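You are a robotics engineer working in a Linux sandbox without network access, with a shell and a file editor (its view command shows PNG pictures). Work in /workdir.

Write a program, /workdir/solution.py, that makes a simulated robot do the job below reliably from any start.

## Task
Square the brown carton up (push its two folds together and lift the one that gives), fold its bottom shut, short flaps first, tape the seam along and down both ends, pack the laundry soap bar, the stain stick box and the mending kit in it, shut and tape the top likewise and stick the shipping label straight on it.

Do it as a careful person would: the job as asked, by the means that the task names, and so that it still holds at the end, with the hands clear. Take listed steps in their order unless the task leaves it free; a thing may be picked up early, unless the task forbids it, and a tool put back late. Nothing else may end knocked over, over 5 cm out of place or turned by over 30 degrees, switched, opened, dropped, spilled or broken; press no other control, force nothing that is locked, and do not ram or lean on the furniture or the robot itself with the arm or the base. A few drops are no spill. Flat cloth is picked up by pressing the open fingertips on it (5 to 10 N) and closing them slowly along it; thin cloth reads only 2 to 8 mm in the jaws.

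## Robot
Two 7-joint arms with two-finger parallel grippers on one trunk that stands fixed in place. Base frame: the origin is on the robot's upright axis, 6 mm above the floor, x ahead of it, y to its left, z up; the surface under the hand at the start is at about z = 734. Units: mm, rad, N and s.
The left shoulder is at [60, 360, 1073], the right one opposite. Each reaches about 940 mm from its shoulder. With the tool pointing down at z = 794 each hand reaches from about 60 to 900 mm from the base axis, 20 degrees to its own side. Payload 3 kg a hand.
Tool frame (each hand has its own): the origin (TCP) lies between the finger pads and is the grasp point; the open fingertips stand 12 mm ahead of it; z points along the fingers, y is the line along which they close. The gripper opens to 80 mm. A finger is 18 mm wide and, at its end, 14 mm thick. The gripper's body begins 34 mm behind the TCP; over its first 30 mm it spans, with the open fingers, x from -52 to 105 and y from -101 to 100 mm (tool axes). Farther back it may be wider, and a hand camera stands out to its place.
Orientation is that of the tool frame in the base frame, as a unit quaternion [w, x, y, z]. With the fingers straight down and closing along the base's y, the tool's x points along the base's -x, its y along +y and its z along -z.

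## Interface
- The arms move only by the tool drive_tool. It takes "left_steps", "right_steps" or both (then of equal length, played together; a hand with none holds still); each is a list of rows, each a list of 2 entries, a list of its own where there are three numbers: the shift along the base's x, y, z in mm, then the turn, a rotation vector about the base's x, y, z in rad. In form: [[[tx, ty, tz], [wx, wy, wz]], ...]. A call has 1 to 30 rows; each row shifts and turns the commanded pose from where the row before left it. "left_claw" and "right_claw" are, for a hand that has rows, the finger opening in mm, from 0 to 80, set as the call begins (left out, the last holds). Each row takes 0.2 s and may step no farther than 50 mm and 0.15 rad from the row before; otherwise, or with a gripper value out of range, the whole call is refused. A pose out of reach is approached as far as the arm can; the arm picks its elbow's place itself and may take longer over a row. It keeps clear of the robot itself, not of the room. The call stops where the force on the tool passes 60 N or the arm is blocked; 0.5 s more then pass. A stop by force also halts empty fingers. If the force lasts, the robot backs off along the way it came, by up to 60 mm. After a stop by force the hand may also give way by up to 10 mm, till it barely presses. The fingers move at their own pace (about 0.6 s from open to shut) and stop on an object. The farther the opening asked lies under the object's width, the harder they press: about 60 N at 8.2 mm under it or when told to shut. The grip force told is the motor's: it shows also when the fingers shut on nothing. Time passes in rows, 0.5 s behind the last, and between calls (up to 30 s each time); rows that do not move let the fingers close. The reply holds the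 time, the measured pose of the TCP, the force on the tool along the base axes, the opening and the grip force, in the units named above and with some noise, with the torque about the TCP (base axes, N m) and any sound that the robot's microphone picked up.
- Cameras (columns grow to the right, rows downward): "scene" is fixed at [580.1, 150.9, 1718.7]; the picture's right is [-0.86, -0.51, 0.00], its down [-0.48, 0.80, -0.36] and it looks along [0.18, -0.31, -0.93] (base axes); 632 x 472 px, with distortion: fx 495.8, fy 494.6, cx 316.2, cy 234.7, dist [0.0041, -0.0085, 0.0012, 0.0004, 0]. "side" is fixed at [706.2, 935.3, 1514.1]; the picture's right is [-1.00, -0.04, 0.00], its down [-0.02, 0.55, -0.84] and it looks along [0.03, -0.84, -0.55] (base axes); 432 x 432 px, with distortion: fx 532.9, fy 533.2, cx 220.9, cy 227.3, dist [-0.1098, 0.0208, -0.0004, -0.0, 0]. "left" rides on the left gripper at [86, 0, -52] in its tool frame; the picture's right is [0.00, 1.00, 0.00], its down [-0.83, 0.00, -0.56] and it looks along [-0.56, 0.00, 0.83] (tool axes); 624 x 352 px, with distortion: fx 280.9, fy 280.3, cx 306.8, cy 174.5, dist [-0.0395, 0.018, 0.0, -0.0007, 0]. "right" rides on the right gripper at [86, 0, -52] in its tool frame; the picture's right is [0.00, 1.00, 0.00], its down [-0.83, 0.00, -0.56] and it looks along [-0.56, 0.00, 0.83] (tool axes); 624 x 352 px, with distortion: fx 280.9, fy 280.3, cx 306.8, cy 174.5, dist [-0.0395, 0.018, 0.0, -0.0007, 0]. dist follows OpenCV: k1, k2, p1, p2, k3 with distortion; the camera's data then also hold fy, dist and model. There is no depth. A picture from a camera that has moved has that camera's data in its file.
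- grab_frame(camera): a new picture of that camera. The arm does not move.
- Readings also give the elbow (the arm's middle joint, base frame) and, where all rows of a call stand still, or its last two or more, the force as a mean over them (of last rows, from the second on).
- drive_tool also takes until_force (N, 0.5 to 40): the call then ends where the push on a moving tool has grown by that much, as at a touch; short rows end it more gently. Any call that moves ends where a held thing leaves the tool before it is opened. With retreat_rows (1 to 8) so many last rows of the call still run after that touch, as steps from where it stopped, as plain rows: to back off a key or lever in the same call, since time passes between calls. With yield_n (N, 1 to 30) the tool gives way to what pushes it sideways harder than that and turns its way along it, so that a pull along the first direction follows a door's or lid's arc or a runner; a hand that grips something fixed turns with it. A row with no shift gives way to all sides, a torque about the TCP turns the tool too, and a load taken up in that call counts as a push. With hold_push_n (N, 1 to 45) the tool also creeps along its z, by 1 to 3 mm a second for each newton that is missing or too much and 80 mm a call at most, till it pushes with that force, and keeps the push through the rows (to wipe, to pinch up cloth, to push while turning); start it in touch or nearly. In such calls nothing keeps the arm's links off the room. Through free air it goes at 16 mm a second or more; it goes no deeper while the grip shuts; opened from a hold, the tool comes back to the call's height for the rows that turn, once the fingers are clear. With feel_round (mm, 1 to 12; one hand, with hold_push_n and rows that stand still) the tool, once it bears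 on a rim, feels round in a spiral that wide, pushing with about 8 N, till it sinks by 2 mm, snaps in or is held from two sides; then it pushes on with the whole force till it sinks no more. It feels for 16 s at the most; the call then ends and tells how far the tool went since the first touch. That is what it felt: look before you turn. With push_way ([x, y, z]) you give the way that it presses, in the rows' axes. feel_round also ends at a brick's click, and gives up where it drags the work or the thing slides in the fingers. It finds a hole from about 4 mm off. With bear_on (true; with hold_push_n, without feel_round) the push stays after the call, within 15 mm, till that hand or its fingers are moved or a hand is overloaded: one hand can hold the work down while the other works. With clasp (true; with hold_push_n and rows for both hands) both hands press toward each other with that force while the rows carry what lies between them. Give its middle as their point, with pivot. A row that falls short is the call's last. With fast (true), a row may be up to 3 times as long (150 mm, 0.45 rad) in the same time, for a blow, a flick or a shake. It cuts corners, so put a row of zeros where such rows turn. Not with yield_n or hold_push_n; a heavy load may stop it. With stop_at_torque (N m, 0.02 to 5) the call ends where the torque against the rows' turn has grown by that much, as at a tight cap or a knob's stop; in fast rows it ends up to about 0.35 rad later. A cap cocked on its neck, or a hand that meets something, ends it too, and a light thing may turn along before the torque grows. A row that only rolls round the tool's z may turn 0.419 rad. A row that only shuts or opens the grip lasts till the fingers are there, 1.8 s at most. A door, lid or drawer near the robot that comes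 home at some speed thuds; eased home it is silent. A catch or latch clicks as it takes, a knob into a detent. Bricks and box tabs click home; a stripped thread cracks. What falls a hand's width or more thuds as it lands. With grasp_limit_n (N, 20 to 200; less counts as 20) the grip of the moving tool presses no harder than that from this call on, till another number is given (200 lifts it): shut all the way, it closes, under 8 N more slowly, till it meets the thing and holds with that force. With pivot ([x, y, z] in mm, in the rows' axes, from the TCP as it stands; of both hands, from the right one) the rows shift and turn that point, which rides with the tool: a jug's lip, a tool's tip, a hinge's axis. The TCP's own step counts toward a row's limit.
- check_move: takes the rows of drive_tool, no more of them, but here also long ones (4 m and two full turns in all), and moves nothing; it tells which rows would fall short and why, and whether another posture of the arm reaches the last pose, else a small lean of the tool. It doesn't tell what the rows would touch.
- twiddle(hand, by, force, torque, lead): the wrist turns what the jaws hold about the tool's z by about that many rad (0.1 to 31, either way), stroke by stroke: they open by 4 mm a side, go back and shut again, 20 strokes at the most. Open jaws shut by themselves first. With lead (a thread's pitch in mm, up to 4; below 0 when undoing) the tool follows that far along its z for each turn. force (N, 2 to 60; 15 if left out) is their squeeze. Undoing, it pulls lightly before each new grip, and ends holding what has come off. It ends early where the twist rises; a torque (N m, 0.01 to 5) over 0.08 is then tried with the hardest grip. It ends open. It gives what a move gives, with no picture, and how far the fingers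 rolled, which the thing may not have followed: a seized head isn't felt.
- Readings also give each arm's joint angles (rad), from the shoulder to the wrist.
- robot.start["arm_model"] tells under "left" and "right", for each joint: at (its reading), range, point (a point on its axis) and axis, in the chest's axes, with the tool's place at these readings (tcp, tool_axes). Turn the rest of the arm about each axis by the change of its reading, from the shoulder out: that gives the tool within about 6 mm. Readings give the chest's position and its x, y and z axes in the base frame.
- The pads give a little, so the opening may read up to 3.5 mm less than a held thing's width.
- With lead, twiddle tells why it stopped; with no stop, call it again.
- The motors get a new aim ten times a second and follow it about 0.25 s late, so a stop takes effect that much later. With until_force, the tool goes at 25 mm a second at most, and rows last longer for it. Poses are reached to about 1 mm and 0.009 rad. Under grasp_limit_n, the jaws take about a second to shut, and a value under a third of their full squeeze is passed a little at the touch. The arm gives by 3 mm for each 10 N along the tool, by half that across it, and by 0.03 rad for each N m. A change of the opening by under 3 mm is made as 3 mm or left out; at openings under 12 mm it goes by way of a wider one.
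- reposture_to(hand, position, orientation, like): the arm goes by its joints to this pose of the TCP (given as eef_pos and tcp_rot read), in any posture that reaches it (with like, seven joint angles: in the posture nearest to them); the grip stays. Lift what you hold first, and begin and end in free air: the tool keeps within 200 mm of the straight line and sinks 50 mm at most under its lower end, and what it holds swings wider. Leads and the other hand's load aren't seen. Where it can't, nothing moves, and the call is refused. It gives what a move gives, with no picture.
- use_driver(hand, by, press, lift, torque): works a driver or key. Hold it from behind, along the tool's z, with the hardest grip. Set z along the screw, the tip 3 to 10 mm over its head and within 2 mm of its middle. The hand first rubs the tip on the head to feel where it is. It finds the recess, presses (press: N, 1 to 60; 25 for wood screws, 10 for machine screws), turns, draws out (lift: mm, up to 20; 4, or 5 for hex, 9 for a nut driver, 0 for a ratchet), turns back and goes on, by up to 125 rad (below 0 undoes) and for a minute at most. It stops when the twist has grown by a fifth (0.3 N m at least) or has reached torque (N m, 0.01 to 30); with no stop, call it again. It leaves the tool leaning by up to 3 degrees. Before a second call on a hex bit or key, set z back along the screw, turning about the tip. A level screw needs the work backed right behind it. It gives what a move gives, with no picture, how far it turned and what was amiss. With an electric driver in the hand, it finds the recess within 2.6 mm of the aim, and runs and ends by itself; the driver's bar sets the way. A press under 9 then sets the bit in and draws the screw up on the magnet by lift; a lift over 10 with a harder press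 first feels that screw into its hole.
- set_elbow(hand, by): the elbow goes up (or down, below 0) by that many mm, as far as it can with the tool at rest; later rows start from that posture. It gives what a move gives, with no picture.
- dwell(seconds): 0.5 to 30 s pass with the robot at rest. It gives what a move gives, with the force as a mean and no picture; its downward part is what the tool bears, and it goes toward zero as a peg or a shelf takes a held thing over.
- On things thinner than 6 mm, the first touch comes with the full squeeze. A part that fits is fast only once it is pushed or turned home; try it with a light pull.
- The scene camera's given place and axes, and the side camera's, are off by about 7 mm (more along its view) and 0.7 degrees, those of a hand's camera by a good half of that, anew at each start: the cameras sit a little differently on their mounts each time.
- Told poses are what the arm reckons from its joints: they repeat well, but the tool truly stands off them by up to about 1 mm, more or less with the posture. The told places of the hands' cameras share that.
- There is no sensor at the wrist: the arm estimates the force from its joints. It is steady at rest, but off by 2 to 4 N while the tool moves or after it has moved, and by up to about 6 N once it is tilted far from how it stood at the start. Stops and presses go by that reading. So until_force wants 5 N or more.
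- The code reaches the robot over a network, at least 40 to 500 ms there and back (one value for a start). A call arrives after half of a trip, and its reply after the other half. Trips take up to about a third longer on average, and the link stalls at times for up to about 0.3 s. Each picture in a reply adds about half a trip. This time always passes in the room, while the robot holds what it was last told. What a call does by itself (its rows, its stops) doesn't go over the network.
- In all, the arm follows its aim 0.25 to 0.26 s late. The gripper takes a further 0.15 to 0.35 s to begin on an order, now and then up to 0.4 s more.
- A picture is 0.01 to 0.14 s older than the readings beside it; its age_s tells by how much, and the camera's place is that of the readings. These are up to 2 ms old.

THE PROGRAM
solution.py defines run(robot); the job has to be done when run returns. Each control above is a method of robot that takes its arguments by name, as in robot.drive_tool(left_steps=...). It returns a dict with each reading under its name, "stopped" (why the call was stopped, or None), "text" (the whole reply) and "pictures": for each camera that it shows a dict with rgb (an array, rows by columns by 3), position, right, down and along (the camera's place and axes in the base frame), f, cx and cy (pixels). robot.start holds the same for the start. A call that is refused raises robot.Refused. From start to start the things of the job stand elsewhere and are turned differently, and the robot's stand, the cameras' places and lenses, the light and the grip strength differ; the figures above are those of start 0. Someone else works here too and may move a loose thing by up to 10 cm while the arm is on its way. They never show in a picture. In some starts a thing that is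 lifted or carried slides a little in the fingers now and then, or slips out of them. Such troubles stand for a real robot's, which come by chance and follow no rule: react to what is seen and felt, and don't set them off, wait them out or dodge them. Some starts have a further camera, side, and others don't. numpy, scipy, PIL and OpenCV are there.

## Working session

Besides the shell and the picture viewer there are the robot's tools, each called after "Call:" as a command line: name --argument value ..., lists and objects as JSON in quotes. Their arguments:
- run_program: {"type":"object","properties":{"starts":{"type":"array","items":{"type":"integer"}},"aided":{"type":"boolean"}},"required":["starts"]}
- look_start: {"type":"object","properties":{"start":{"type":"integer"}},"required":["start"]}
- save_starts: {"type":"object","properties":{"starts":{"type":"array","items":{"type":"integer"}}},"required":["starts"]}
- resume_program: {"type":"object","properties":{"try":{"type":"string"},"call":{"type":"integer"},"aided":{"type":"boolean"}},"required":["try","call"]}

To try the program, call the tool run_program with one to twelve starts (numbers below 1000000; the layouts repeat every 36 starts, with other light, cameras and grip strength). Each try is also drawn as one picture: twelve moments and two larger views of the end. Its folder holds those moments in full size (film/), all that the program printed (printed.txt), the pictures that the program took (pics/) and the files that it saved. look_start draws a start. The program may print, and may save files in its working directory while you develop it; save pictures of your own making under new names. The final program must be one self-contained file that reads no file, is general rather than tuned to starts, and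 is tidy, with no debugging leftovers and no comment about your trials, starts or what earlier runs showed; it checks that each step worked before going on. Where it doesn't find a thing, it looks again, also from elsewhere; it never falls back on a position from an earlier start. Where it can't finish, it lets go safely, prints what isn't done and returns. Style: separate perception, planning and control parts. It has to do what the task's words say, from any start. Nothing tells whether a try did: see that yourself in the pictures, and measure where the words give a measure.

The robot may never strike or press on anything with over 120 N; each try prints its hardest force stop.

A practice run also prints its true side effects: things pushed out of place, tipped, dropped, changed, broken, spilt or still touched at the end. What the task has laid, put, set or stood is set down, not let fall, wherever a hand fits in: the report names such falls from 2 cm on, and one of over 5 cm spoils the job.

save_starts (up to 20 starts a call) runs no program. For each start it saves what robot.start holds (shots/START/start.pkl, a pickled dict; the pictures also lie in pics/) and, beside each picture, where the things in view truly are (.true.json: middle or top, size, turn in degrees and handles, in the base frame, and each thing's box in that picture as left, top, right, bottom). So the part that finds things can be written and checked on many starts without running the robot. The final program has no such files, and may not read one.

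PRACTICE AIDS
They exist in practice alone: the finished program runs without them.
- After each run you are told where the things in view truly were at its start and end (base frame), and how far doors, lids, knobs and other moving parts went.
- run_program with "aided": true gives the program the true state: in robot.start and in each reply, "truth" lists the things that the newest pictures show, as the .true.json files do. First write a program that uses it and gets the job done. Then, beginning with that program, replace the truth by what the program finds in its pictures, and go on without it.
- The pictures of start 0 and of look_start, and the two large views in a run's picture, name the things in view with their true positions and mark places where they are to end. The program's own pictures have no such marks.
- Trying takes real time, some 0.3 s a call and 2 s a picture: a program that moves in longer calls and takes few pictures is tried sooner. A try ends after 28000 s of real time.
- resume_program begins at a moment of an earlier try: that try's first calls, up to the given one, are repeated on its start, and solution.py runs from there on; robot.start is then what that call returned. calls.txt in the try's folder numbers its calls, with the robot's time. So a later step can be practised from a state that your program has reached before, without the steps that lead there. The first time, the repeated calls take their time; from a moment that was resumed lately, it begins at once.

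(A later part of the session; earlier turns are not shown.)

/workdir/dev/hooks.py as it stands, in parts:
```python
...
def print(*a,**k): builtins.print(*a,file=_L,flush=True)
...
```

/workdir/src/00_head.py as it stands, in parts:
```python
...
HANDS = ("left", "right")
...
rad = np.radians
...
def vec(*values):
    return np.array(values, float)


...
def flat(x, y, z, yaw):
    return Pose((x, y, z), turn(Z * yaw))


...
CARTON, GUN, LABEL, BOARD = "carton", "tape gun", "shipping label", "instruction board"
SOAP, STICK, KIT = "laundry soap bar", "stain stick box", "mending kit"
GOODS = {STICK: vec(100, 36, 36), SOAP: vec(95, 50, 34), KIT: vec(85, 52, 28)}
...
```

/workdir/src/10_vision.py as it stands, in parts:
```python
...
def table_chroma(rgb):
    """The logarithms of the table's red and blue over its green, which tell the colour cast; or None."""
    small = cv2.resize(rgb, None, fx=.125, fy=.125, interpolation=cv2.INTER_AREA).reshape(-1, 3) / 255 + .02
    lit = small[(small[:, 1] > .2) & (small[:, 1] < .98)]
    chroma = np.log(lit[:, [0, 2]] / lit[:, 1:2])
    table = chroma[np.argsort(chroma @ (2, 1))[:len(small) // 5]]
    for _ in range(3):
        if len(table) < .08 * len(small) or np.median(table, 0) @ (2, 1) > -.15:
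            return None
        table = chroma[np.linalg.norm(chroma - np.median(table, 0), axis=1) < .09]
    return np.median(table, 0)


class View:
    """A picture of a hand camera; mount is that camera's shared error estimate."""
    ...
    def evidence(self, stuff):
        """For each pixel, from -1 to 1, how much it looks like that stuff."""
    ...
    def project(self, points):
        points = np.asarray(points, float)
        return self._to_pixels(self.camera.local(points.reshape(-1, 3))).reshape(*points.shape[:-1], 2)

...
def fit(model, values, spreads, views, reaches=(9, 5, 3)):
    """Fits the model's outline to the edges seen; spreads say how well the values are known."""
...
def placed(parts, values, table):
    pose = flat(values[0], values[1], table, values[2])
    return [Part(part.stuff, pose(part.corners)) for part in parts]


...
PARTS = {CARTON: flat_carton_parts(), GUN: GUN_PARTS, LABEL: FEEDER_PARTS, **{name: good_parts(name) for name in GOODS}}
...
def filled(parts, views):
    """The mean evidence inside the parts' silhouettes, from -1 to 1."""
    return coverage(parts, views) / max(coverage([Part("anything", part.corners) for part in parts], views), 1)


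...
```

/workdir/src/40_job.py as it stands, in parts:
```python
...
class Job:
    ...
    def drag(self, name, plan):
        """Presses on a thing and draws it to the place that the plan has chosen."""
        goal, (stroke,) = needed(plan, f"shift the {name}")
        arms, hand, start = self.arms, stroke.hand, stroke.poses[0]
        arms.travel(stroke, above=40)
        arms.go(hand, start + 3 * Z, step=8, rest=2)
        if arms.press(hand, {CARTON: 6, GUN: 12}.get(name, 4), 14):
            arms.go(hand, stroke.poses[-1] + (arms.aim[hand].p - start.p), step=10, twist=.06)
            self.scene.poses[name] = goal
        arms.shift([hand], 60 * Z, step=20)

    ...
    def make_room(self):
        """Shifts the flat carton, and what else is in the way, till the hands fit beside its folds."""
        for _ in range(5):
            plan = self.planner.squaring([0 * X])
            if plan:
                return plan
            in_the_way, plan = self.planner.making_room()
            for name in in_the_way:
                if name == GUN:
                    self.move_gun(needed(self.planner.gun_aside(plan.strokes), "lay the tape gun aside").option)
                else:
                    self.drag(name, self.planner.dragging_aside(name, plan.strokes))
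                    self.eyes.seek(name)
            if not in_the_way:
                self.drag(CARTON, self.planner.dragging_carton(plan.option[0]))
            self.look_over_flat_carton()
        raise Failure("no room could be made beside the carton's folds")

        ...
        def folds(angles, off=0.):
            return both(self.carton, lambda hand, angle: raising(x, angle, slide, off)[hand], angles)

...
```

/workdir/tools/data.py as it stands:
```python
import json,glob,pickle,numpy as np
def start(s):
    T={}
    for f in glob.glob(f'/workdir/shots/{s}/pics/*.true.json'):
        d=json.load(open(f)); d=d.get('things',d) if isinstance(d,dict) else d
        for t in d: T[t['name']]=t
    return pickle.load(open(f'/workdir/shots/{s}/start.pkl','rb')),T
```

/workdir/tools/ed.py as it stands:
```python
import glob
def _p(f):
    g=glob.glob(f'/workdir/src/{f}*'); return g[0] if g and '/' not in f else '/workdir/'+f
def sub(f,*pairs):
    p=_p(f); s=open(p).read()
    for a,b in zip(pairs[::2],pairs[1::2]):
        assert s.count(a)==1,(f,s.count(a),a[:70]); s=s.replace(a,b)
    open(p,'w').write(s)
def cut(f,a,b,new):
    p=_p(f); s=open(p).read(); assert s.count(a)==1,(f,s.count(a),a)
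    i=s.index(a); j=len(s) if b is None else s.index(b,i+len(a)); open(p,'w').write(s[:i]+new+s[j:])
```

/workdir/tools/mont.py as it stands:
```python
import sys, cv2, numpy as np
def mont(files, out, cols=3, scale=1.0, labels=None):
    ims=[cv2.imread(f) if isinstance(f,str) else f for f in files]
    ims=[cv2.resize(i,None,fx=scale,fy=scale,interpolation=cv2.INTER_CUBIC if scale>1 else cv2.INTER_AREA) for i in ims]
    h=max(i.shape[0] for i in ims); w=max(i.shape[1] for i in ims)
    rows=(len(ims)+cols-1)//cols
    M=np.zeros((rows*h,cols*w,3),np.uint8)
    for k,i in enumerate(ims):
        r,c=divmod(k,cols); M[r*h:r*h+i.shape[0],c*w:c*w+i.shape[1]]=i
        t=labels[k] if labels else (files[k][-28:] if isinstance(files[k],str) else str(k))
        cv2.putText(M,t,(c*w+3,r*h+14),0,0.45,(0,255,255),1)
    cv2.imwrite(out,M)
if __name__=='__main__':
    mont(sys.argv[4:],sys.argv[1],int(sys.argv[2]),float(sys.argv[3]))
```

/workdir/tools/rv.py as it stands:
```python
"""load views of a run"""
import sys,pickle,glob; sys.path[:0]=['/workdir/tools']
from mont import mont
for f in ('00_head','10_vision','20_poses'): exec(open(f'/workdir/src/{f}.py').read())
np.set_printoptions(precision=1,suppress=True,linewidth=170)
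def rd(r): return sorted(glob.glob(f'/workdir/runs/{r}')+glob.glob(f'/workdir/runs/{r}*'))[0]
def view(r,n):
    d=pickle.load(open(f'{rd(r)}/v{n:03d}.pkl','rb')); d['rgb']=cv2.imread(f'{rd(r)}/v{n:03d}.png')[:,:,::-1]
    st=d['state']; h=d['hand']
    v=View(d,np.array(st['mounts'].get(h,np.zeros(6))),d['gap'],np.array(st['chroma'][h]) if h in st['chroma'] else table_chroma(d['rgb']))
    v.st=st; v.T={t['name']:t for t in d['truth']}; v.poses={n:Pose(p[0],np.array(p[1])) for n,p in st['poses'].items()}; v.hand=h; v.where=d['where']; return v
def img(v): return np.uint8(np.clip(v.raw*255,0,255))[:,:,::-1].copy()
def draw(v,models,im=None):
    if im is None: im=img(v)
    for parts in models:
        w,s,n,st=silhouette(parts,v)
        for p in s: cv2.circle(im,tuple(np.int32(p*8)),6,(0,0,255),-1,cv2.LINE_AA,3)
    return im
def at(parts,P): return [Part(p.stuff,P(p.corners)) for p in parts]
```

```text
truly, at the start (base frame, mm): brown carton middle [677.0, -153.0, 742.0], turned -90.0 degrees; laundry soap bar middle [595.0, 46.0, 758.0], turned 0.0 degrees; brown carton inside top [632.0, -154.0, 829.0], turned -90.0 degrees; stain stick box middle [595.0, 126.0, 759.0], turned 0.0 degrees; mending kit middle [703.0, 74.0, 755.0], turned 86.0 degrees; shipping label middle [805.0, 102.0, 816.0], turned -90.0 degrees; brown carton back bottom flap middle [584.0, -324.0, 752.0], turned to 0.0 degrees (shut 90.0, open 0.0); brown carton back wall middle [678.0, -323.0, 752.0], turned to 178.0 degrees (shut 90.0, open 0.0); brown carton front bottom flap middle [583.0, -154.0, 742.0], turned to 0.0 degrees (shut 90.0, open 0.0); brown carton back top flap middle [772.0, -323.0, 752.0], turned to 0.0 degrees (shut 90.0, open 0.0); brown carton left bottom flap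 middle [586.0, -119.0, 749.0], turned to 0.0 degrees (shut 90.0, open 0.0); brown carton left wall middle [676.0, -118.0, 749.0], turned to 2.0 degrees (shut 90.0, open 0.0); blue tape gun middle [704.0, -589.0, 770.0], turned 10.0 degrees; brown carton front top flap middle [770.0, -153.0, 742.0], turned to 0.0 degrees (shut 90.0, open 0.0); brown carton left top flap middle [766.0, -118.0, 749.0], turned to 0.0 degrees (shut 90.0, open 0.0); label feeder middle [831.0, 103.0, 778.0], turned -90.0 degrees
truly, at the end (base frame, mm): brown carton middle [710.0, -12.0, 793.0], turned -10.0 degrees; laundry soap bar middle [671.0, -110.0, 764.0], turned 81.0 degrees; brown carton inside top [695.0, -97.0, 749.0], turned -10.0 degrees; stain stick box middle [720.0, -135.0, 765.0], turned 80.0 degrees; mending kit middle [686.0, -136.0, 796.0], turned -98.0 degrees; shipping label middle [702.0, -54.0, 846.0], turned -100.0 degrees
truly, parts that move: brown carton back bottom flap turns from 90 (shut) to 0 (open) degrees: 0 at the start, -0.2 to 90.3 on the way, 90 at the end; brown carton back wall turns from 90 (shut) to 0 (open) degrees: 178 at the start, 45 to 178 on the way, 92.2 at the end; brown carton front bottom flap turns from 90 (shut) to 0 (open) degrees: 0 at the start, 0 to 90.3 on the way, 90 at the end; brown carton back top flap turns from 90 (shut) to 0 (open) degrees: 0 at the start, -0.2 to 90.3 on the way, 90.2 at the end; brown carton left bottom flap turns from 90 (shut) to 0 (open) degrees: 0 at the start, 0 to 151.8 on the way, 89.7 at the end; brown carton left wall turns from 90 (shut) to 0 (open) degrees: 2 at the start, 2 to 135 on the way, 87.8 at the end; brown carton front top flap turns from 90 (shut) to 0 (open) degrees: 0 at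 the start, 0 to 90.3 on the way, 90.2 at the end; brown carton left top flap turns from 90 (shut) to 0 (open) degrees: 0 at the start, 0 to 153.3 on the way, 91.9 at the end
ALL DONE sim 1322s real 1283s

start 55: the program ran to its end; ended at 1525 s after 649 calls; force stops 0; side effects: none; picture: runs/093_start55/film.png
truly, at the start (base frame, mm): brown carton middle [691.0, -92.0, 750.0], turned -96.0 degrees; laundry soap bar middle [641.0, 93.0, 766.0], turned -50.0 degrees; brown carton inside top [646.0, -88.0, 837.0], turned -96.0 degrees; stain stick box middle [641.0, 195.0, 767.0], turned -6.0 degrees; mending kit middle [745.0, 178.0, 763.0], turned -96.0 degrees; shipping label middle [847.0, 147.0, 824.0], turned -96.0 degrees; brown carton back bottom flap middle [579.0, -251.0, 760.0], turned to 0.0 degrees (shut 90.0, open 0.0); brown carton back wall middle [673.0, -261.0, 760.0], turned to 178.0 degrees (shut 90.0, open 0.0); brown carton front bottom flap middle [597.0, -82.0, 750.0], turned to 0.0 degrees (shut 90.0, open 0.0); brown carton left bottom flap middle [605.0, -48.0, 757.0], turned to 0.0 degrees (shut 90.0, open 0.0); brown carton back top flap middle [766.0, -271.0, 760.0], turned to 0.0 degrees (shut 90.0, open 0.0); brown carton left wall middle [695.0, -58.0, 757.0], turned to 2.0 degrees (shut 90.0, open 0.0)
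truly, at the end (base frame, mm): brown carton middle [699.0, 25.0, 801.0], turned -10.0 degrees; laundry soap bar middle [707.0, -79.0, 772.0], turned -100.0 degrees; brown carton inside top [683.0, -61.0, 756.0], turned -10.0 degrees; stain stick box middle [658.0, -86.0, 772.0], turned -99.0 degrees; mending kit middle [689.0, -99.0, 804.0], turned -98.0 degrees; shipping label middle [696.0, -15.0, 854.0], turned -100.0 degrees; blue tape gun middle [668.0, -525.0, 778.0], turned 3.0 degrees
truly, parts that move: brown carton back bottom flap turns from 90 (shut) to 0 (open) degrees: 0 at the start, 0 to 90.3 on the way, 90 at the end; brown carton back wall turns from 90 (shut) to 0 (open) degrees: 178 at the start, 45 to 178 on the way, 92.2 at the end; brown carton front bottom flap turns from 90 (shut) to 0 (open) degrees: 0 at the start, 0 to 90.3 on the way, 90 at the end; brown carton left bottom flap turns from 90 (shut) to 0 (open) degrees: 0 at the start, 0 to 151.1 on the way, 89.7 at the end; brown carton back top flap turns from 90 (shut) to 0 (open) degrees: 0 at the start, -0.2 to 90.5 on the way, 90.3 at the end; brown carton left wall turns from 90 (shut) to 0 (open) degrees: 2 at the start, 2 to 135 on the way, 87.8 at the end; brown carton right bottom flap turns from 90 (shut) to 0 (open) degrees: -0 at the start, -0 to 152.2 on the way, 89.7 at the end; brown carton right wall turns from 90 (shut) to 0 (open) degrees: 2 at the start, 2 to 95.2 on the way, 87.8 at the end
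ALL DONE sim 1525s real 1432s

start 57: the program ran to its end; ended at 920 s after 404 calls; force stops 1, the hardest at 60 N; side effects: none; picture: runs/093_start57/film.png
truly, at the start (base frame, mm): brown carton middle [631.0, -192.0, 745.0], turned -100.0 degrees; laundry soap bar middle [496.0, 2.0, 760.0], turned -180.0 degrees; brown carton inside top [587.0, -184.0, 832.0], turned -100.0 degrees; stain stick box middle [488.0, 76.0, 761.0], turned -10.0 degrees; mending kit middle [629.0, -2.0, 757.0], turned 115.0 degrees; shipping label middle [747.0, 76.0, 819.0], turned -80.0 degrees; brown carton back bottom flap middle [510.0, -344.0, 755.0], turned to 0.0 degrees (shut 90.0, open 0.0); brown carton back wall middle [603.0, -359.0, 755.0], turned to 178.0 degrees (shut 90.0, open 0.0); brown carton front bottom flap middle [538.0, -176.0, 745.0], turned to 0.0 degrees (shut 90.0, open 0.0); brown carton left bottom flap middle [548.0, -142.0, 752.0], turned to 0.0 degrees (shut 90.0, open 0.0); brown carton left wall middle [637.0, -157.0, 752.0], turned to 2.0 degrees (shut 90.0, open 0.0); brown carton back top flap middle [695.0, -375.0, 755.0], turned to 0.0 degrees (shut 90.0, open 0.0); brown carton front top flap middle [723.0, -207.0, 745.0], turned to 0.0 degrees (shut 90.0, open 0.0); brown carton left top flap middle [725.0, -172.0, 752.0], turned to 0.0 degrees (shut 90.0, open 0.0); label feeder middle [772.0, 80.0, 781.0], turned -80.0 degrees; leaflet middle [944.0, -333.0, 876.0], turned -109.0 degrees
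truly, at the end (base frame, mm): brown carton middle [610.0, -333.0, 796.0], turned -90.0 degrees; laundry soap bar middle [507.0, -310.0, 767.0], turned -1.0 degrees; brown carton inside top [523.0, -333.0, 751.0], turned -90.0 degrees; stain stick box middle [489.0, -357.0, 767.0], turned 0.0 degrees; mending kit middle [598.0, 9.0, 757.0], turned 115.0 degrees; shipping label middle [747.0, 76.0, 819.0], turned -80.0 degrees; label feeder middle [772.0, 80.0, 781.0], turned -80.0 degrees; brown carton left wall middle [522.0, -213.0, 796.0], turned to 88.8 degrees (shut 90.0, open 0.0); brown carton left top flap middle [522.0, -212.0, 886.0], turned to -1.5 degrees (shut 90.0, open 0.0); brown carton right top flap middle [524.0, -456.0, 886.0], turned to 0.3 degrees (shut 90.0, open 0.0); brown carton left bottom flap middle [523.0, -256.0, 749.0], turned to 90.0 degrees (shut 90.0, open 0.0); brown carton back top flap middle [436.0, -337.0, 890.0], turned to -0.6 degrees (shut 90.0, open 0.0); brown carton right wall middle [523.0, -456.0, 796.0], turned to 88.8 degrees (shut 90.0, open 0.0); brown carton front bottom flap middle [567.0, -333.0, 745.0], turned to 90.3 degrees (shut 90.0, open 0.0); brown carton back bottom flap middle [479.0, -336.0, 745.0], turned to 90.2 degrees (shut 90.0, open 0.0); brown carton front top flap middle [610.0, -333.0, 890.0], turned to 0.2 degrees (shut 90.0, open 0.0)
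truly, parts that move: brown carton back bottom flap turns from 90 (shut) to 0 (open) degrees: 0 at the start, 0 to 90.4 on the way, 90.2 at the end; brown carton back wall turns from 90 (shut) to 0 (open) degrees: 178 at the start, 45 to 178 on the way, 91.2 at the end; brown carton front bottom flap turns from 90 (shut) to 0 (open) degrees: 0 at the start, 0 to 90.4 on the way, 90.3 at the end; brown carton left bottom flap turns from 90 (shut) to 0 (open) degrees: 0 at the start, 0 to 156.5 on the way, 90 at the end; brown carton left wall turns from 90 (shut) to 0 (open) degrees: 2 at the start, 2 to 135 on the way, 88.8 at the end; brown carton back top flap turns from 90 (shut) to 0 (open) degrees: 0 at the start, -0.9 to 3.2 on the way, -0.6 at the end; brown carton front top flap turns from 90 (shut) to 0 (open) degrees: 0 at the start, -0.8 to 3.5 on the way, 0.2 at the end; brown carton left top flap turns from 90 (shut) to 0 (open) degrees: 0 at the start, -1.5 to 0 on the way, -1.5 at the end
FAILED step 7 call 404: Stopped stopped in row 3 (left hand): the force on the tool passed its limit at 60 N (the readings are from after the stop); the commanded pose is now the mea sim 920s real 847s

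start 59: the program ran to its end; ended at 2207 s after 1383 calls; force stops 0; side effects: none; picture: runs/093_start59/film.png
truly, at the start (base frame, mm): brown carton middle [722.0, -29.0, 749.0], turned -89.0 degrees; laundry soap bar middle [685.0, 180.0, 764.0], turned 99.0 degrees; brown carton inside top [677.0, -30.0, 836.0], turned -89.0 degrees; stain stick box middle [727.0, 282.0, 765.0], turned 25.0 degrees; mending kit middle [770.0, 171.0, 761.0], turned -107.0 degrees; shipping label middle [902.0, 271.0, 822.0], turned -90.0 degrees; brown carton back bottom flap middle [631.0, -201.0, 759.0], turned to 0.0 degrees (shut 90.0, open 0.0); brown carton back wall middle [725.0, -199.0, 759.0], turned to 178.0 degrees (shut 90.0, open 0.0); brown carton right bottom flap middle [636.0, -236.0, 752.0], turned to -0.0 degrees (shut 90.0, open 0.0); brown carton front bottom flap middle [628.0, -31.0, 749.0], turned to 0.0 degrees (shut 90.0, open 0.0); brown carton right wall middle [726.0, -235.0, 752.0], turned to 2.0 degrees (shut 90.0, open 0.0); brown carton left bottom flap middle [631.0, 4.0, 756.0], turned to 0.0 degrees (shut 90.0, open 0.0); brown carton left wall middle [721.0, 6.0, 756.0], turned to 2.0 degrees (shut 90.0, open 0.0); brown carton back top flap middle [819.0, -198.0, 759.0], turned to 0.0 degrees (shut 90.0, open 0.0); brown carton right top flap middle [816.0, -233.0, 752.0], turned to -0.0 degrees (shut 90.0, open 0.0); brown carton front top flap middle [816.0, -28.0, 749.0], turned to 0.0 degrees (shut 90.0, open 0.0)
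truly, at the end (base frame, mm): brown carton middle [738.0, -29.0, 800.0], turned -15.0 degrees; laundry soap bar middle [732.0, -142.0, 770.0], turned -104.0 degrees; brown carton inside top [715.0, -113.0, 755.0], turned -15.0 degrees; stain stick box middle [685.0, -139.0, 771.0], turned -104.0 degrees; mending kit middle [711.0, -154.0, 802.0], turned -103.0 degrees; shipping label middle [726.0, -70.0, 852.0], turned -105.0 degrees
truly, parts that move: brown carton back bottom flap turns from 90 (shut) to 0 (open) degrees: 0 at the start, 0 to 90.3 on the way, 90 at the end; brown carton back wall turns from 90 (shut) to 0 (open) degrees: 178 at the start, 45 to 178 on the way, 91.6 at the end; brown carton right bottom flap turns from 90 (shut) to 0 (open) degrees: -0 at the start, -0 to 151.2 on the way, 89.7 at the end; brown carton front bottom flap turns from 90 (shut) to 0 (open) degrees: 0 at the start, 0 to 90.3 on the way, 90 at the end; brown carton right wall turns from 90 (shut) to 0 (open) degrees: 2 at the start, 2 to 135 on the way, 88.4 at the end; brown carton left bottom flap turns from 90 (shut) to 0 (open) degrees: 0 at the start, 0 to 152.9 on the way, 89.7 at the end; brown carton left wall turns from 90 (shut) to 0 (open) degrees: 2 at the start, 2 to 135 on the way, 88.4 at the end; brown carton back top flap turns from 90 (shut) to 0 (open) degrees: 0 at the start, -0.3 to 90.5 on the way, 90.2 at the end
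ALL DONE sim 2207s real 2739s

start 61: the program ran to its end; ended at 1695 s after 804 calls; force stops 0; side effects: none; picture: runs/093_start61/film.png
truly, at the start (base frame, mm): brown carton middle [630.0, 7.0, 740.0], turned -85.0 degrees; laundry soap bar middle [494.0, 198.0, 756.0], turned 176.0 degrees; brown carton inside top [586.0, 3.0, 827.0], turned -85.0 degrees; stain stick box middle [582.0, 286.0, 757.0], turned 175.0 degrees; mending kit middle [612.0, 192.0, 753.0], turned -120.0 degrees; shipping label middle [766.0, 282.0, 814.0], turned -67.0 degrees; brown carton back wall middle [646.0, -162.0, 750.0], turned to 178.0 degrees (shut 90.0, open 0.0); brown carton back top flap middle [739.0, -153.0, 750.0], turned to 0.0 degrees (shut 90.0, open 0.0); brown carton back bottom flap middle [553.0, -171.0, 750.0], turned to 0.0 degrees (shut 90.0, open 0.0); label feeder middle [790.0, 292.0, 776.0], turned -67.0 degrees; blue tape gun middle [674.0, -357.0, 768.0], turned 30.0 degrees; brown carton front top flap middle [724.0, 16.0, 740.0], turned to 0.0 degrees (shut 90.0, open 0.0); brown carton left wall middle [627.0, 42.0, 747.0], turned to 2.0 degrees (shut 90.0, open 0.0); brown carton front bottom flap middle [537.0, -2.0, 740.0], turned to 0.0 degrees (shut 90.0, open 0.0); brown carton left top flap middle [717.0, 50.0, 747.0], turned to 0.0 degrees (shut 90.0, open 0.0); brown carton left bottom flap middle [538.0, 34.0, 747.0], turned to 0.0 degrees (shut 90.0, open 0.0)
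truly, at the end (base frame, mm): brown carton middle [621.0, -41.0, 791.0], turned -180.0 degrees; laundry soap bar middle [602.0, 59.0, 761.0], turned -90.0 degrees; brown carton inside top [620.0, 46.0, 746.0], turned -180.0 degrees; stain stick box middle [648.0, 76.0, 762.0], turned -90.0 degrees; mending kit middle [620.0, 83.0, 794.0], turned -92.0 degrees; shipping label middle [620.0, 90.0, 843.0], turned -89.0 degrees
truly, parts that move: brown carton back wall turns from 90 (shut) to 0 (open) degrees: 178 at the start, 45 to 178 on the way, 87.9 at the end; brown carton back top flap turns from 90 (shut) to 0 (open) degrees: 0 at the start, 0 to 90.3 on the way, 90.2 at the end; brown carton back bottom flap turns from 90 (shut) to 0 (open) degrees: 0 at the start, 0 to 90.3 on the way, 90 at the end; brown carton front top flap turns from 90 (shut) to 0 (open) degrees: 0 at the start, 0 to 90.3 on the way, 90.2 at the end; brown carton left wall turns from 90 (shut) to 0 (open) degrees: 2 at the start, 2 to 135 on the way, 92.1 at the end; brown carton front bottom flap turns from 90 (shut) to 0 (open) degrees: 0 at the start, -0.2 to 90.3 on the way, 90 at the end; brown carton left top flap turns from 90 (shut) to 0 (open) degrees: 0 at the start, 0 to 152.8 on the way, 91.6 at the end; brown carton left bottom flap turns from 90 (shut) to 0 (open) degrees: 0 at the start, 0 to 153 on the way, 89.7 at the end
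ALL DONE sim 1695s real 1518s

start 26: the program ran to its end; ended at 1214 s after 514 calls; force stops 0; side effects: none; picture: runs/093_start26/film.png
truly, at the start (base frame, mm): brown carton middle [672.0, -69.0, 745.0], turned -99.0 degrees; laundry soap bar middle [589.0, 137.0, 760.0], turned -122.0 degrees; brown carton inside top [628.0, -63.0, 832.0], turned -99.0 degrees; stain stick box middle [619.0, 234.0, 761.0], turned -3.0 degrees; mending kit middle [777.0, 165.0, 757.0], turned -111.0 degrees; shipping label middle [870.0, 145.0, 818.0], turned -96.0 degrees; brown carton back bottom flap middle [553.0, -223.0, 755.0], turned to 0.0 degrees (shut 90.0, open 0.0); brown carton back wall middle [646.0, -237.0, 755.0], turned to 178.0 degrees (shut 90.0, open 0.0); brown carton back top flap middle [738.0, -252.0, 755.0], turned to 0.0 degrees (shut 90.0, open 0.0); brown carton front bottom flap middle [579.0, -55.0, 745.0], turned to 0.0 degrees (shut 90.0, open 0.0); brown carton left bottom flap middle [588.0, -21.0, 752.0], turned to 0.0 degrees (shut 90.0, open 0.0); brown carton left wall middle [677.0, -35.0, 752.0], turned to 2.0 degrees (shut 90.0, open 0.0); brown carton front top flap middle [764.0, -84.0, 745.0], turned to 0.0 degrees (shut 90.0, open 0.0); brown carton left top flap middle [766.0, -49.0, 752.0], turned to 0.0 degrees (shut 90.0, open 0.0); blue tape gun middle [727.0, -460.0, 772.0], turned 2.0 degrees; label feeder middle [896.0, 143.0, 781.0], turned -96.0 degrees
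truly, at the end (base frame, mm): brown carton middle [652.0, 80.0, 796.0], turned -4.0 degrees; laundry soap bar middle [671.0, -26.0, 766.0], turned -93.0 degrees; brown carton inside top [645.0, -7.0, 751.0], turned -4.0 degrees; stain stick box middle [623.0, -38.0, 767.0], turned -92.0 degrees; mending kit middle [653.0, -47.0, 798.0], turned -92.0 degrees; shipping label middle [652.0, 39.0, 848.0], turned -94.0 degrees
truly, parts that move: brown carton back bottom flap turns from 90 (shut) to 0 (open) degrees: 0 at the start, -0.6 to 90.4 on the way, 90 at the end; brown carton back wall turns from 90 (shut) to 0 (open) degrees: 178 at the start, 45 to 178 on the way, 92.2 at the end; brown carton back top flap turns from 90 (shut) to 0 (open) degrees: 0 at the start, -1 to 90.3 on the way, 90.2 at the end; brown carton front bottom flap turns from 90 (shut) to 0 (open) degrees: 0 at the start, -0.3 to 90.4 on the way, 90 at the end; brown carton left bottom flap turns from 90 (shut) to 0 (open) degrees: 0 at the start, 0 to 155.7 on the way, 89.7 at the end; brown carton left wall turns from 90 (shut) to 0 (open) degrees: 2 at the start, 2 to 135 on the way, 87.8 at the end; brown carton front top flap turns from 90 (shut) to 0 (open) degrees: 0 at the start, 0 to 90.3 on the way, 90.2 at the end; brown carton left top flap turns from 90 (shut) to 0 (open) degrees: 0 at the start, 0 to 147.1 on the way, 89.9 at the end
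ALL DONE sim 1214s real 1266s
```

```bash
cd /workdir; N=30 ./lg 093_start43 | cut -c1-130 | grep -v "_cross\|travel" | head -20; sed -n 287,343p src/25_plan.py; N=300 ./lg 093_start52 'STEP 1' | grep -v "_cross\|travel\|PIC" | cut -c1-120 | head -60
```

```text
=== STEP 0 find the things call 0 real 0s cpu 1s
[3] snap<survey PIC left carto:540,-235,735/-87 bw=178 lw=2 rw=2
[4] snap<survey PIC right carto:540,-235,735/-87 bw=178 lw=2 rw=2
[7] snap<survey PIC left carto:540,-235,735/-87 bw=178 lw=2 rw=2
[8] snap<survey PIC right carto:540,-235,735/-87 bw=178 lw=2 rw=2
[11] snap<survey PIC left carto:540,-235,735/-87 bw=178 lw=2 rw=2
[12] snap<survey PIC right carto:540,-235,735/-87 bw=178 lw=2 rw=2
     calibrate -> 537.8,-234.1,2.4 
     find tape gun -> 600.7,-585.2,5.6 
     find shipping label -> None 
     find stain stick box -> None 
     find laundry soap bar -> 469.6,3.2,157.8 
     find mending kit -> None 
  !! Failure no bare spot of the table is in reach
FAILED step 0 call 12: Failure no bare spot of the table is in reach
<run_path>.Failure: no bare spot of the table is in reach

    def table_touch(self, is_bare):
        """Where a hand can feel the table's height."""
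        spots = [pose for pose in self._places([0], (200, 400), 40)
                 if self.scene.overhang(pose, (70, 70)) < 0 and is_bare(pose(block((-25, 0, 25), (-25, 0, 25), [0])))]
        return self.choose(itertools.product(HANDS, spots), lambda o: [Stroke(o[0], [pressing(o[1].p, 0)], 14)],
                           self.scene.obstacles(), lambda o: self._distance(o[0], o[1].p) / 500, least=12)

    def dragging_carton(self, shift):
        """The press on the flat carton by which it is drawn along the table."""
        carton = self.scene.poses[CARTON]
        plan = self.choose(itertools.product(HANDS, range(-120, 61, 30)),
                           lambda o: [Stroke(o[0], [carton @ pressing(vec(0, -60, 14) + part * shift, o[1]) for part in (0, 1)], 50)],
                           self.scene.obstacles(CARTON), lambda o: abs(o[1]) / 200)
        return plan and Plan(carton @ Pose(shift), plan.strokes)

    def _squaring_strokes(self, carton, x, slide):
        stages = [raising(x, 2, slide, 16)] + [raising(x, angle, slide) for angle in (15, 33, 50, 65, 80)]
        tube = carton @ Pose(-Y * slide)
        return [Stroke("left", [carton @ stage["left"] for stage in stages] + [tube @ backing(x, 100)], 36),
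                Stroke("right", [carton @ stage["right"] for stage in stages] + [tube @ racking(x, 135)])]

    def squaring(self, shifts, without=()):
        """How far the flat carton is shifted first, where the hands push its folds, and how far it slides as it opens."""
        carton = self.scene.poses[CARTON]
        sheet, middle = vec(2 * HALF_TUBE, LEFT_FOLD - RIGHT_FOLD, 0), Pose(Y * (LEFT_FOLD + RIGHT_FOLD) / 2)

        def strokes_of(option):
            shift, x, slide = option
            tube = carton @ Pose(shift - Y * slide)
            return ([Stroke(None, [carton @ Pose(part * shift) @ middle for part in (.5, 1)], load=edge_balls(sheet - (10, 10, 0), 10))]
                    + self._squaring_strokes(carton @ Pose(shift), x, slide)
                    + self._tumble_strokes(tube, tube, self.TUBE, *self.TUBE_GRIPS[0]))

        def cost_of(option):
            shift, x, slide = option
            pose = carton @ Pose(shift)
            shifting = 1 + np.linalg.norm(shift) / 150 + shortfall(80 - self.scene.overhang(pose @ middle, sheet), 50)
            return abs(x) / 40 + slide / 150 + (shifting if shift.any() else 0)

        return self.choose(itertools.product(shifts, (0, -12, 12), (100, 130, 160)), strokes_of,
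                           self.scene.obstacles(CARTON, *without), cost_of, room=10, least=5)

    def making_room(self):
        """The fewest loose things that have to be moved aside for squaring, and the plan for squaring then."""
        shifts = [vec(x, y, 0) for x in range(-120, 41, 20) for y in range(-60, 21, 10)]
        for count in range(5):
            for without in itertools.combinations((GUN, *GOODS), count):
                plan = self.squaring(shifts, without)
                if plan:
                    return without, plan
        raise Failure("there is no room to square the carton")

    def room_left_by(self, name, pose, strokes):
        """The clearance that a thing at that pose leaves to the strokes."""
        boxes = [Box(pose, *shape) for shape in self.scene.shapes[name]]
        return min(self._hand_room(stroke, *stacked([stroke.poses]), boxes, floor=False).min() for stroke in strokes)

=== STEP 1 square the carton up call 17 real 46s cpu 9s
     making_room -> (() ([-80.   0.   0.] -12 100)) 3s
[20] 40s drag |r 726,-202,768 F1,1,2 g50.4
[21] 42s press |r 726,-202,766 F-0,0,1 g50.4
[22] 43s press |r 726,-202,765 F-1,1,4 g50.4
[23] 44s press |r 726,-202,765 F-2,0,6 g50.4
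[24] 45s press |r 726,-202,765 F-3,0,9 g50.4
[25] 48s drag |r 648,-219,765 F4,2,5 g50.4
[26] 49s drag |r 647,-219,822 F0,-1,-1 g50.4
     track carton -> None 
     find carton -> 677.9,-153.5,9.6 
     track tape gun -> 811.7,-530.6,16.1 
     track stain stick box -> 640.9,170.5,5.9 
     track laundry soap bar -> 644.1,61.7,46.4 
     making_room -> (() ([-40. -10.   0.] -12 100)) 
[36] 71s drag |r 689,-213,769 F-1,0,1 g50.0
[37] 72s press |r 688,-213,767 F-0,-0,1 g50.0
[38] 73s press |r 689,-213,765 F-0,-0,2 g50.0
[39] 74s press |r 689,-212,765 F-2,-1,5 g50.0
[40] 75s press |r 689,-212,765 F-2,-1,5 g50.0
[41] 77s press |r 689,-212,765 F-3,-1,8 g50.0
[42] 78s drag |r 651,-228,765 F6,2,5 g50.0
[43] 79s drag |r 650,-229,822 F0,-0,-1 g50.0
     track carton -> 642.3,-167.1,12.1 
     track tape gun -> 811.8,-530.5,16.0 
     track stain stick box -> 641.0,169.9,6.4 
     track laundry soap bar -> 643.7,61.2,46.6 
     making_room -> ((laundry soap bar) ([ 0. 20.  0.] 0 100)) 6s
[52] 109s drag |l 643,60,788 F2,-1,3 g14.0
[53] 110s press |l 644,60,787 F1,-1,3 g14.0
[54] 112s press |l 644,60,786 F1,-1,4 g14.0
[55] 113s press |l 644,60,785 F1,-2,6 g14.0
[56] 114s press |l 644,60,785 F0,-1,8 g14.0
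[57] 115s drag |l 665,80,786 F-3,-3,7 g14.0
[58] 116s drag |l 664,81,843 F-0,-1,1 g14.0
     find_fallen laundry soap bar -> 664.4,82.4,46.6 
     find_fallen laundry soap bar -> 664.1,82.7,46.5 
     track carton -> 642.3,-167.2,12.1 
     track tape gun -> 811.8,-530.6,15.7 
     track stain stick box -> 640.6,169.7,7.0 
     track laundry soap bar -> 664.8,82.0,46.5 
     making_room -> (() ([ 0. 20.  0.] 0 100)) 
[76] 148s drag |r 655,-226,769 F-0,-0,1 g50.0
[77] 149s press |r 655,-225,767 F0,-0,1 g50.0
[78] 151s press |r 655,-226,765 F1,-0,1 g50.0
[79] 152s press |r 655,-226,765 F-1,-0,5 g50.0
[80] 153s press |r 655,-225,765 F-3,-1,8 g50.0
[81] 154s drag |r 652,-207,765 F1,-4,6 g50.4/1.7
[82] 155s drag |r 650,-206,822 F-0,1,-1 g50.0
     track carton -> 637.5,-152.4,13.5 
     track tape gun -> 811.7,-530.6,15.9 
     track stain stick box -> 640.5,170.9,5.7 
     track laundry soap bar -> 664.6,82.2,46.3 
     making_room -> (() ([ 0. 20.  0.] 0 100)) 
[92] 177s drag |r 651,-210,770 F-0,-1,2 g50.0
[93] 179s press |r 651,-210,767 F1,-1,3 g50.0
[94] 180s press |r 651,-210,765 F1,0,3 g50.0
[95] 181s press |r 652,-210,765 F-0,-0,7 g50.0
[96] 182s press |r 652,-210,765 F-1,-0,7 g50.0
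[97] 183s press |r 652,-210,765 F-2,-0,9 g50.0
```

```bash
cd /workdir && cat > /tmp/a.py <<'EOF'
from rv import *
fs=[]
for n in (3,4,7,8,11,12):
    v=view('093_start43',n); c=table_chroma(np.uint8(v.raw*255))
    print(n,v.hand,np.round(v.st['chroma'].get(v.hand,[0,0]),2).tolist(),None if c is None else np.round(c,2).tolist())
EOF
./py /tmp/a.py; R=runs/093_start43; ./py tools/mont.py /tmp/m.png 3 .7 $R/v003.png $R/v007.png $R/v011.png $R/v004.png $R/v008.png $R/v012.png
```

```text
Traceback (most recent call last):
  File "/tmp/a.py", line 4, in <module>
    v=view('093_start43',n); c=table_chroma(np.uint8(v.raw*255))
  File "/workdir/tools/rv.py", line 10, in view
    v=View(d,np.array(st['mounts'].get(h,np.zeros(6))),d['gap'],np.array(st['chroma'][h]) if h in st['chroma'] else table_chroma(d['rgb']))
  File "<string>", line 49, in __init__
TypeError: unsupported operand type(s) for -: 'float' and 'NoneType'
```

View /tmp/m.png

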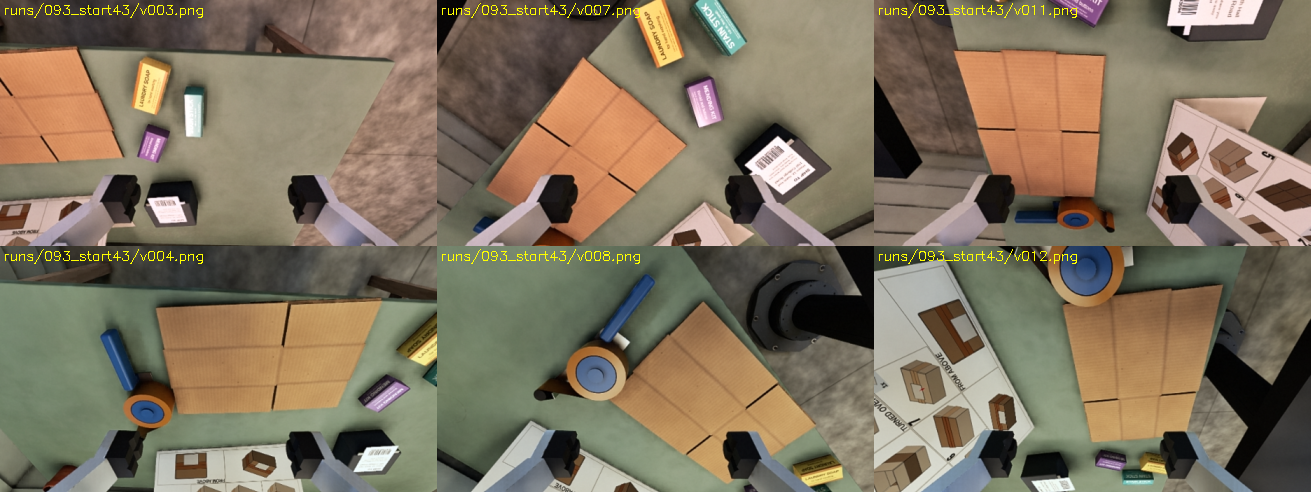

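```bash
cd /workdir && ls shots | wc -l && ls shots | sort -n | tr '\n' ' ' && cat tools/pv.py | head -40
```

```text
36
0 1 2 3 4 5 6 7 8 9 10 11 12 13 14 15 16 17 18 19 20 21 22 23 24 25 26 27 28 29 30 31 32 33 34 35 import sys,time; sys.path[:0]=['/workdir/tools']
from data import *; from mont import mont
for f in ('00_head','10_vision'): exec(open(f'/workdir/src/{f}.py').read())
np.set_printoptions(precision=1,suppress=True,linewidth=170)
def draw(v,models,im=None):
    if im is None: im=np.uint8(np.clip(v.raw*255,0,255))[:,:,::-1].copy()
    for parts in models:
        w,s,n,st=silhouette(parts,v)
        for p in s: cv2.circle(im,tuple(np.int32(p*8)),6,(0,0,255),-1,cv2.LINE_AA,3)
    return im
def at(parts,P): return [Part(p.stuff,P(p.corners)) for p in parts]
def err(P,t,off=0,per=np.pi):
    if P is None: return '  None  '
    if t is None: return f'({P.p[0]:.0f},{P.p[1]:.0f},{np.degrees(P.yaw):.0f})'
    return f"{P.p[0]-t['centre'][0]:+.0f},{P.p[1]-t['centre'][1]:+.0f},{np.degrees(wrap(P.yaw-rad(t['yaw']+off),per)):+.0f}"
if __name__=='__main__':
  ims=[]
  for s in map(int,sys.argv[1:]):
    st,T=start(s); z=T['brown carton']['centre'][2]-2; t0=time.time()
    V=[View(st['pictures'][h],np.zeros(6),80) for h in HANDS]
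    c=find_flat_carton(V,z); g={n:find_good(n,V,z) for n in GOODS}; G=find_gun(V,z); L=find_label(V,z); E,B=find_bounds(V,z)
    print(s,'C',err(c,T['brown carton'],90),*[n[:2]+' '+err(g[n],T[n]) for n in g],'G',err(G,T.get('blue tape gun')),'L',err(L,T['shipping label'],90),'E',err(E,None),'B',err(B,None),f'{time.time()-t0:.0f}s')
    M=[at(p,P) for p,P in [(flat_carton_parts(),c),(GUN_PARTS,G),(FEEDER_PARTS,L)]+[(good_parts(n),g[n]) for n in g]+[([Part('x',block((0,2),(-210,210),[0]))],P) for P in(E,B)] if P]
    ims+=[draw(v,M) for v in V]
  mont(ims[:8],'/workdir/v/a.png',2,1)
```

Call:
save_starts --starts '[1000,1001,1002,1003,1004,1005,1006,1007,1008,1009,1010,1011,1012,1013,1014,1015,1016,1017,1018,1019]'

```text
shots/1000: start.pkl, pics/000_scene.true.json, pics/000_right.true.json, pics/000_left.true.json, pics/000_side.true.json
shots/1001: start.pkl, pics/000_scene.true.json, pics/000_right.true.json, pics/000_left.true.json, pics/000_side.true.json
shots/1002: start.pkl, pics/000_scene.true.json, pics/000_right.true.json, pics/000_left.true.json, pics/000_side.true.json
shots/1003: start.pkl, pics/000_scene.true.json, pics/000_right.true.json, pics/000_left.true.json, pics/000_side.true.json
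shots/1004: start.pkl, pics/000_scene.true.json, pics/000_right.true.json, pics/000_left.true.json, pics/000_side.true.json
shots/1005: start.pkl, pics/000_scene.true.json, pics/000_right.true.json, pics/000_left.true.json, pics/000_side.true.json
shots/1006: start.pkl, pics/000_scene.true.json, pics/000_right.true.json, pics/000_left.true.json, pics/000_side.true.json
shots/1007: start.pkl, pics/000_scene.true.json, pics/000_right.true.json, pics/000_left.true.json, pics/000_side.true.json
shots/1008: start.pkl, pics/000_scene.true.json, pics/000_right.true.json, pics/000_left.true.json, pics/000_side.true.json
shots/1009: start.pkl, pics/000_scene.true.json, pics/000_right.true.json, pics/000_left.true.json, pics/000_side.true.json
shots/1010: start.pkl, pics/000_scene.true.json, pics/000_right.true.json, pics/000_left.true.json, pics/000_side.true.json
shots/1011: start.pkl, pics/000_scene.true.json, pics/000_right.true.json, pics/000_left.true.json, pics/000_side.true.json
shots/1012: start.pkl, pics/000_scene.true.json, pics/000_right.true.json, pics/000_left.true.json, pics/000_side.true.json
shots/1013: start.pkl, pics/000_scene.true.json, pics/000_right.true.json, pics/000_left.true.json, pics/000_side.true.json
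shots/1014: start.pkl, pics/000_scene.true.json, pics/000_right.true.json, pics/000_left.true.json, pics/000_side.true.json
shots/1015: start.pkl, pics/000_scene.true.json, pics/000_right.true.json, pics/000_left.true.json, pics/000_side.true.json
shots/1016: start.pkl, pics/000_scene.true.json, pics/000_right.true.json, pics/000_left.true.json, pics/000_side.true.json
shots/1017: start.pkl, pics/000_scene.true.json, pics/000_right.true.json, pics/000_left.true.json, pics/000_side.true.json
shots/1018: start.pkl, pics/000_scene.true.json, pics/000_right.true.json, pics/000_left.true.json, pics/000_side.true.json
shots/1019: start.pkl, pics/000_scene.true.json, pics/000_right.true.json, pics/000_left.true.json, pics/000_side.true.json
```

Call:
save_starts --starts '[1020,1021,1022,1023,1024,1025,1026,1027,1028,1029,1030,1031,1032,1033,1034,1035,1036,1037,1038,1039]'

```text
shots/1020: start.pkl, pics/000_scene.true.json, pics/000_right.true.json, pics/000_left.true.json, pics/000_side.true.json
shots/1021: start.pkl, pics/000_scene.true.json, pics/000_right.true.json, pics/000_left.true.json, pics/000_side.true.json
shots/1022: start.pkl, pics/000_scene.true.json, pics/000_right.true.json, pics/000_left.true.json, pics/000_side.true.json
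shots/1023: start.pkl, pics/000_scene.true.json, pics/000_right.true.json, pics/000_left.true.json, pics/000_side.true.json
shots/1024: start.pkl, pics/000_scene.true.json, pics/000_right.true.json, pics/000_left.true.json, pics/000_side.true.json
shots/1025: start.pkl, pics/000_scene.true.json, pics/000_right.true.json, pics/000_left.true.json, pics/000_side.true.json
shots/1026: start.pkl, pics/000_scene.true.json, pics/000_right.true.json, pics/000_left.true.json, pics/000_side.true.json
shots/1027: start.pkl, pics/000_scene.true.json, pics/000_right.true.json, pics/000_left.true.json, pics/000_side.true.json
shots/1028: start.pkl, pics/000_scene.true.json, pics/000_right.true.json, pics/000_left.true.json, pics/000_side.true.json
shots/1029: start.pkl, pics/000_scene.true.json, pics/000_right.true.json, pics/000_left.true.json, pics/000_side.true.json
shots/1030: start.pkl, pics/000_scene.true.json, pics/000_right.true.json, pics/000_left.true.json, pics/000_side.true.json
shots/1031: start.pkl, pics/000_scene.true.json, pics/000_right.true.json, pics/000_left.true.json, pics/000_side.true.json
shots/1032: start.pkl, pics/000_scene.true.json, pics/000_right.true.json, pics/000_left.true.json, pics/000_side.true.json
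shots/1033: start.pkl, pics/000_scene.true.json, pics/000_right.true.json, pics/000_left.true.json, pics/000_side.true.json
shots/1034: start.pkl, pics/000_scene.true.json, pics/000_right.true.json, pics/000_left.true.json, pics/000_side.true.json
shots/1035: start.pkl, pics/000_scene.true.json, pics/000_right.true.json, pics/000_left.true.json, pics/000_side.true.json
shots/1036: start.pkl, pics/000_scene.true.json, pics/000_right.true.json, pics/000_left.true.json, pics/000_side.true.json
shots/1037: start.pkl, pics/000_scene.true.json, pics/000_right.true.json, pics/000_left.true.json, pics/000_side.true.json
shots/1038: start.pkl, pics/000_scene.true.json, pics/000_right.true.json, pics/000_left.true.json, pics/000_side.true.json
shots/1039: start.pkl, pics/000_scene.true.json, pics/000_right.true.json, pics/000_left.true.json, pics/000_side.true.json
```

```bash
cd /workdir && cat > /tmp/e.py <<'EOF'
from ed import *
sub('10_vision','if len(table) < .08 * len(small) or np.median(table, 0) @ (2, 1) > -.15:','if len(table) < .08 * len(small):')
sub('40_job','{CARTON: 6, GUN: 12}.get(name, 4), 14)','{CARTON: 14, GUN: 12}.get(name, 4), 16)',
'''beside its folds."""
        for _ in range(5):''','''beside its folds."""
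        for _ in range(12):''')
EOF
./py /tmp/e.py; cat > tools/cs.py <<'EOF'
"""colour margins on saved start pictures"""
from rv import *
from data import start
import os
from multiprocessing import Pool
NM={CARTON:('brown carton',90),GUN:('blue tape gun',0),LABEL:('shipping label',90),**{n:(n,0) for n in GOODS}}
def one(s):
    st,T=start(s); z=T['brown carton']['centre'][2]-2; out=[]
    for h in HANDS:
        p=st['pictures'][h]; c=table_chroma(p['rgb'])
        if c is None: out.append((s,h,'nochroma',0,0)); continue
        v=View(p,np.zeros(6),80,c); out.append((s,h,'chroma',*c))
        for n,(tn,off) in NM.items():
            if tn not in T: continue
            P=flat(*T[tn]['centre'][:2],z,rad(T[tn]['yaw']+off))
            if v.at(v.seen,P(np.vstack([q.corners for q in PARTS[n]]))).mean()<(.6 if n==CARTON else .95): continue
            m=lambda values: placed(PARTS[n],values,z)
            f=fit(m,(*P.p[:2],P.yaw),vec(6,6,.05),[v]); out.append((s,h,n,f.support,filled(m(f.values)[:1],[v])))
    return out
with Pool(2) as p: o=sum(p.map(one,sorted(map(int,os.listdir('/workdir/shots')))),[])
print([x[:2] for x in o if x[2]=='nochroma'])
for n in ('chroma',*NM):
    r=[x for x in o if x[2]==n]
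    for k in (3,4):
        r.sort(key=lambda x:x[k]); print(n[:8],len(r),np.round(np.percentile([x[k] for x in r],[5,50,95,100]),2).tolist(),[f'{x[0]}{x[1][0]}:{x[k]:.2f}' for x in r[:5]])
EOF
./py tools/cs.py
```

```text
[]
chroma 152 [-0.26, -0.16, -0.05, 0.02] ['31r:-0.32', '1006r:-0.31', '1025r:-0.30', '1025l:-0.28', '1000r:-0.28']
chroma 152 [-0.39, -0.25, -0.13, -0.06] ['1022l:-0.52', '5l:-0.45', '1021l:-0.42', '1r:-0.42', '5r:-0.41']
carton 80 [0.58, 0.88, 0.98, 1.0] ['4r:0.50', '1013r:0.51', '31r:0.53', '1017r:0.56', '1035r:0.59']
carton 80 [0.94, 0.99, 1.0, 1.0] ['1017r:0.91', '17r:0.93', '1034r:0.94', '1003l:0.94', '1007l:0.94']
tape gun 11 [0.63, 0.81, 0.86, 0.87] ['1033r:0.58', '1014r:0.68', '1034r:0.68', '1015r:0.74', '25r:0.77']
tape gun 11 [0.6, 0.75, 0.91, 0.94] ['1034r:0.60', '1014r:0.61', '25r:0.71', '19r:0.74', '1033r:0.75']
shipping 23 [0.55, 0.7, 0.76, 0.77] ['1016l:0.55', '7l:0.55', '23l:0.57', '1007l:0.63', '1000l:0.64']
shipping 23 [0.88, 0.97, 1.0, 1.0] ['1003l:0.81', '23l:0.88', '1016l:0.91', '1026l:0.92', '1005l:0.92']
stain st 64 [0.74, 0.96, 1.0, 1.0] ['1005l:0.62', '17r:0.68', '1018r:0.73', '0l:0.74', '1l:0.75']
stain st 64 [0.39, 0.65, 0.89, 0.93] ['4l:-0.03', '1023l:0.19', '17r:0.23', '0l:0.37', '24l:0.49']
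laundry  82 [0.77, 0.97, 1.0, 1.0] ['4r:0.60', '10l:0.66', '1l:0.73', '1019l:0.77', '31l:0.77']
laundry  82 [0.31, 0.76, 0.9, 0.95] ['1027r:0.26', '1017r:0.27', '5l:0.29', '5r:0.30', '19r:0.31']
mending  102 [0.72, 0.91, 1.0, 1.0] ['1012r:0.30', '1016l:0.52', '8l:0.62', '1009l:0.62', '1012l:0.70']
mending  102 [0.46, 0.71, 0.87, 0.94] ['1007l:0.36', '4l:0.38', '1003r:0.40', '1026r:0.41', '1024l:0.42']
```

```bash
cd /workdir && cat > /tmp/a.py <<'EOF'
from rv import *
from data import start
rows=[]
for s,h,n in [(4,'left',STICK),(1023,'left',STICK),(1027,'right',SOAP),(1017,'right',SOAP),(5,'left',SOAP),(1012,'right',KIT),(1016,'left',KIT),(1007,'left',KIT)]:
    st,T=start(s); p=st['pictures'][h]; v=View(p,np.zeros(6),80,table_chroma(p['rgb']))
    c=v.project(vec(*T[n]['centre'])[None])[0]
    cr=lambda im: cv2.resize(cv2.getRectSubPix(im,(110,110),tuple(map(float,c))),(150,150))
    hsv=cv2.cvtColor(cv2.getRectSubPix(v.rgb,(16,16),tuple(map(float,c))),cv2.COLOR_RGB2HSV).reshape(-1,3)
    print(s,h,n[:5],np.round(np.median(hsv,0),2).tolist(),round(float(np.median(v.rgb.max(2)[v.colours['table']])),2))
    rows.append(np.vstack([cr(np.uint8(np.clip(v.rgb*255,0,255))[:,:,::-1].copy()),cr(np.dstack([np.uint8((v.evidence(n)+1)*127)]*3))]))
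cv2.imwrite('/tmp/m.png',np.hstack(rows))
EOF
./py /tmp/a.py
```

```text
4 left stain [129.19000244140625, 0.10999999940395355, 0.8600000143051147] 0.72
1023 left stain [37.75, 0.14000000059604645, 0.9900000095367432] 0.75
1027 right laund [38.08000183105469, 0.4699999988079071, 0.9100000262260437] 0.61
1017 right laund [35.02000045776367, 0.41999998688697815, 1.0] 0.57
5 left laund [40.880001068115234, 0.5799999833106995, 0.9100000262260437] 0.66
1012 right mendi [314.5899963378906, 0.33000001311302185, 0.7099999785423279] 0.54
1016 left mendi [279.2799987792969, 0.09000000357627869, 1.0399999618530273] 0.63
1007 left mendi [255.63999938964844, 0.05000000074505806, 0.9399999976158142] 0.64
```

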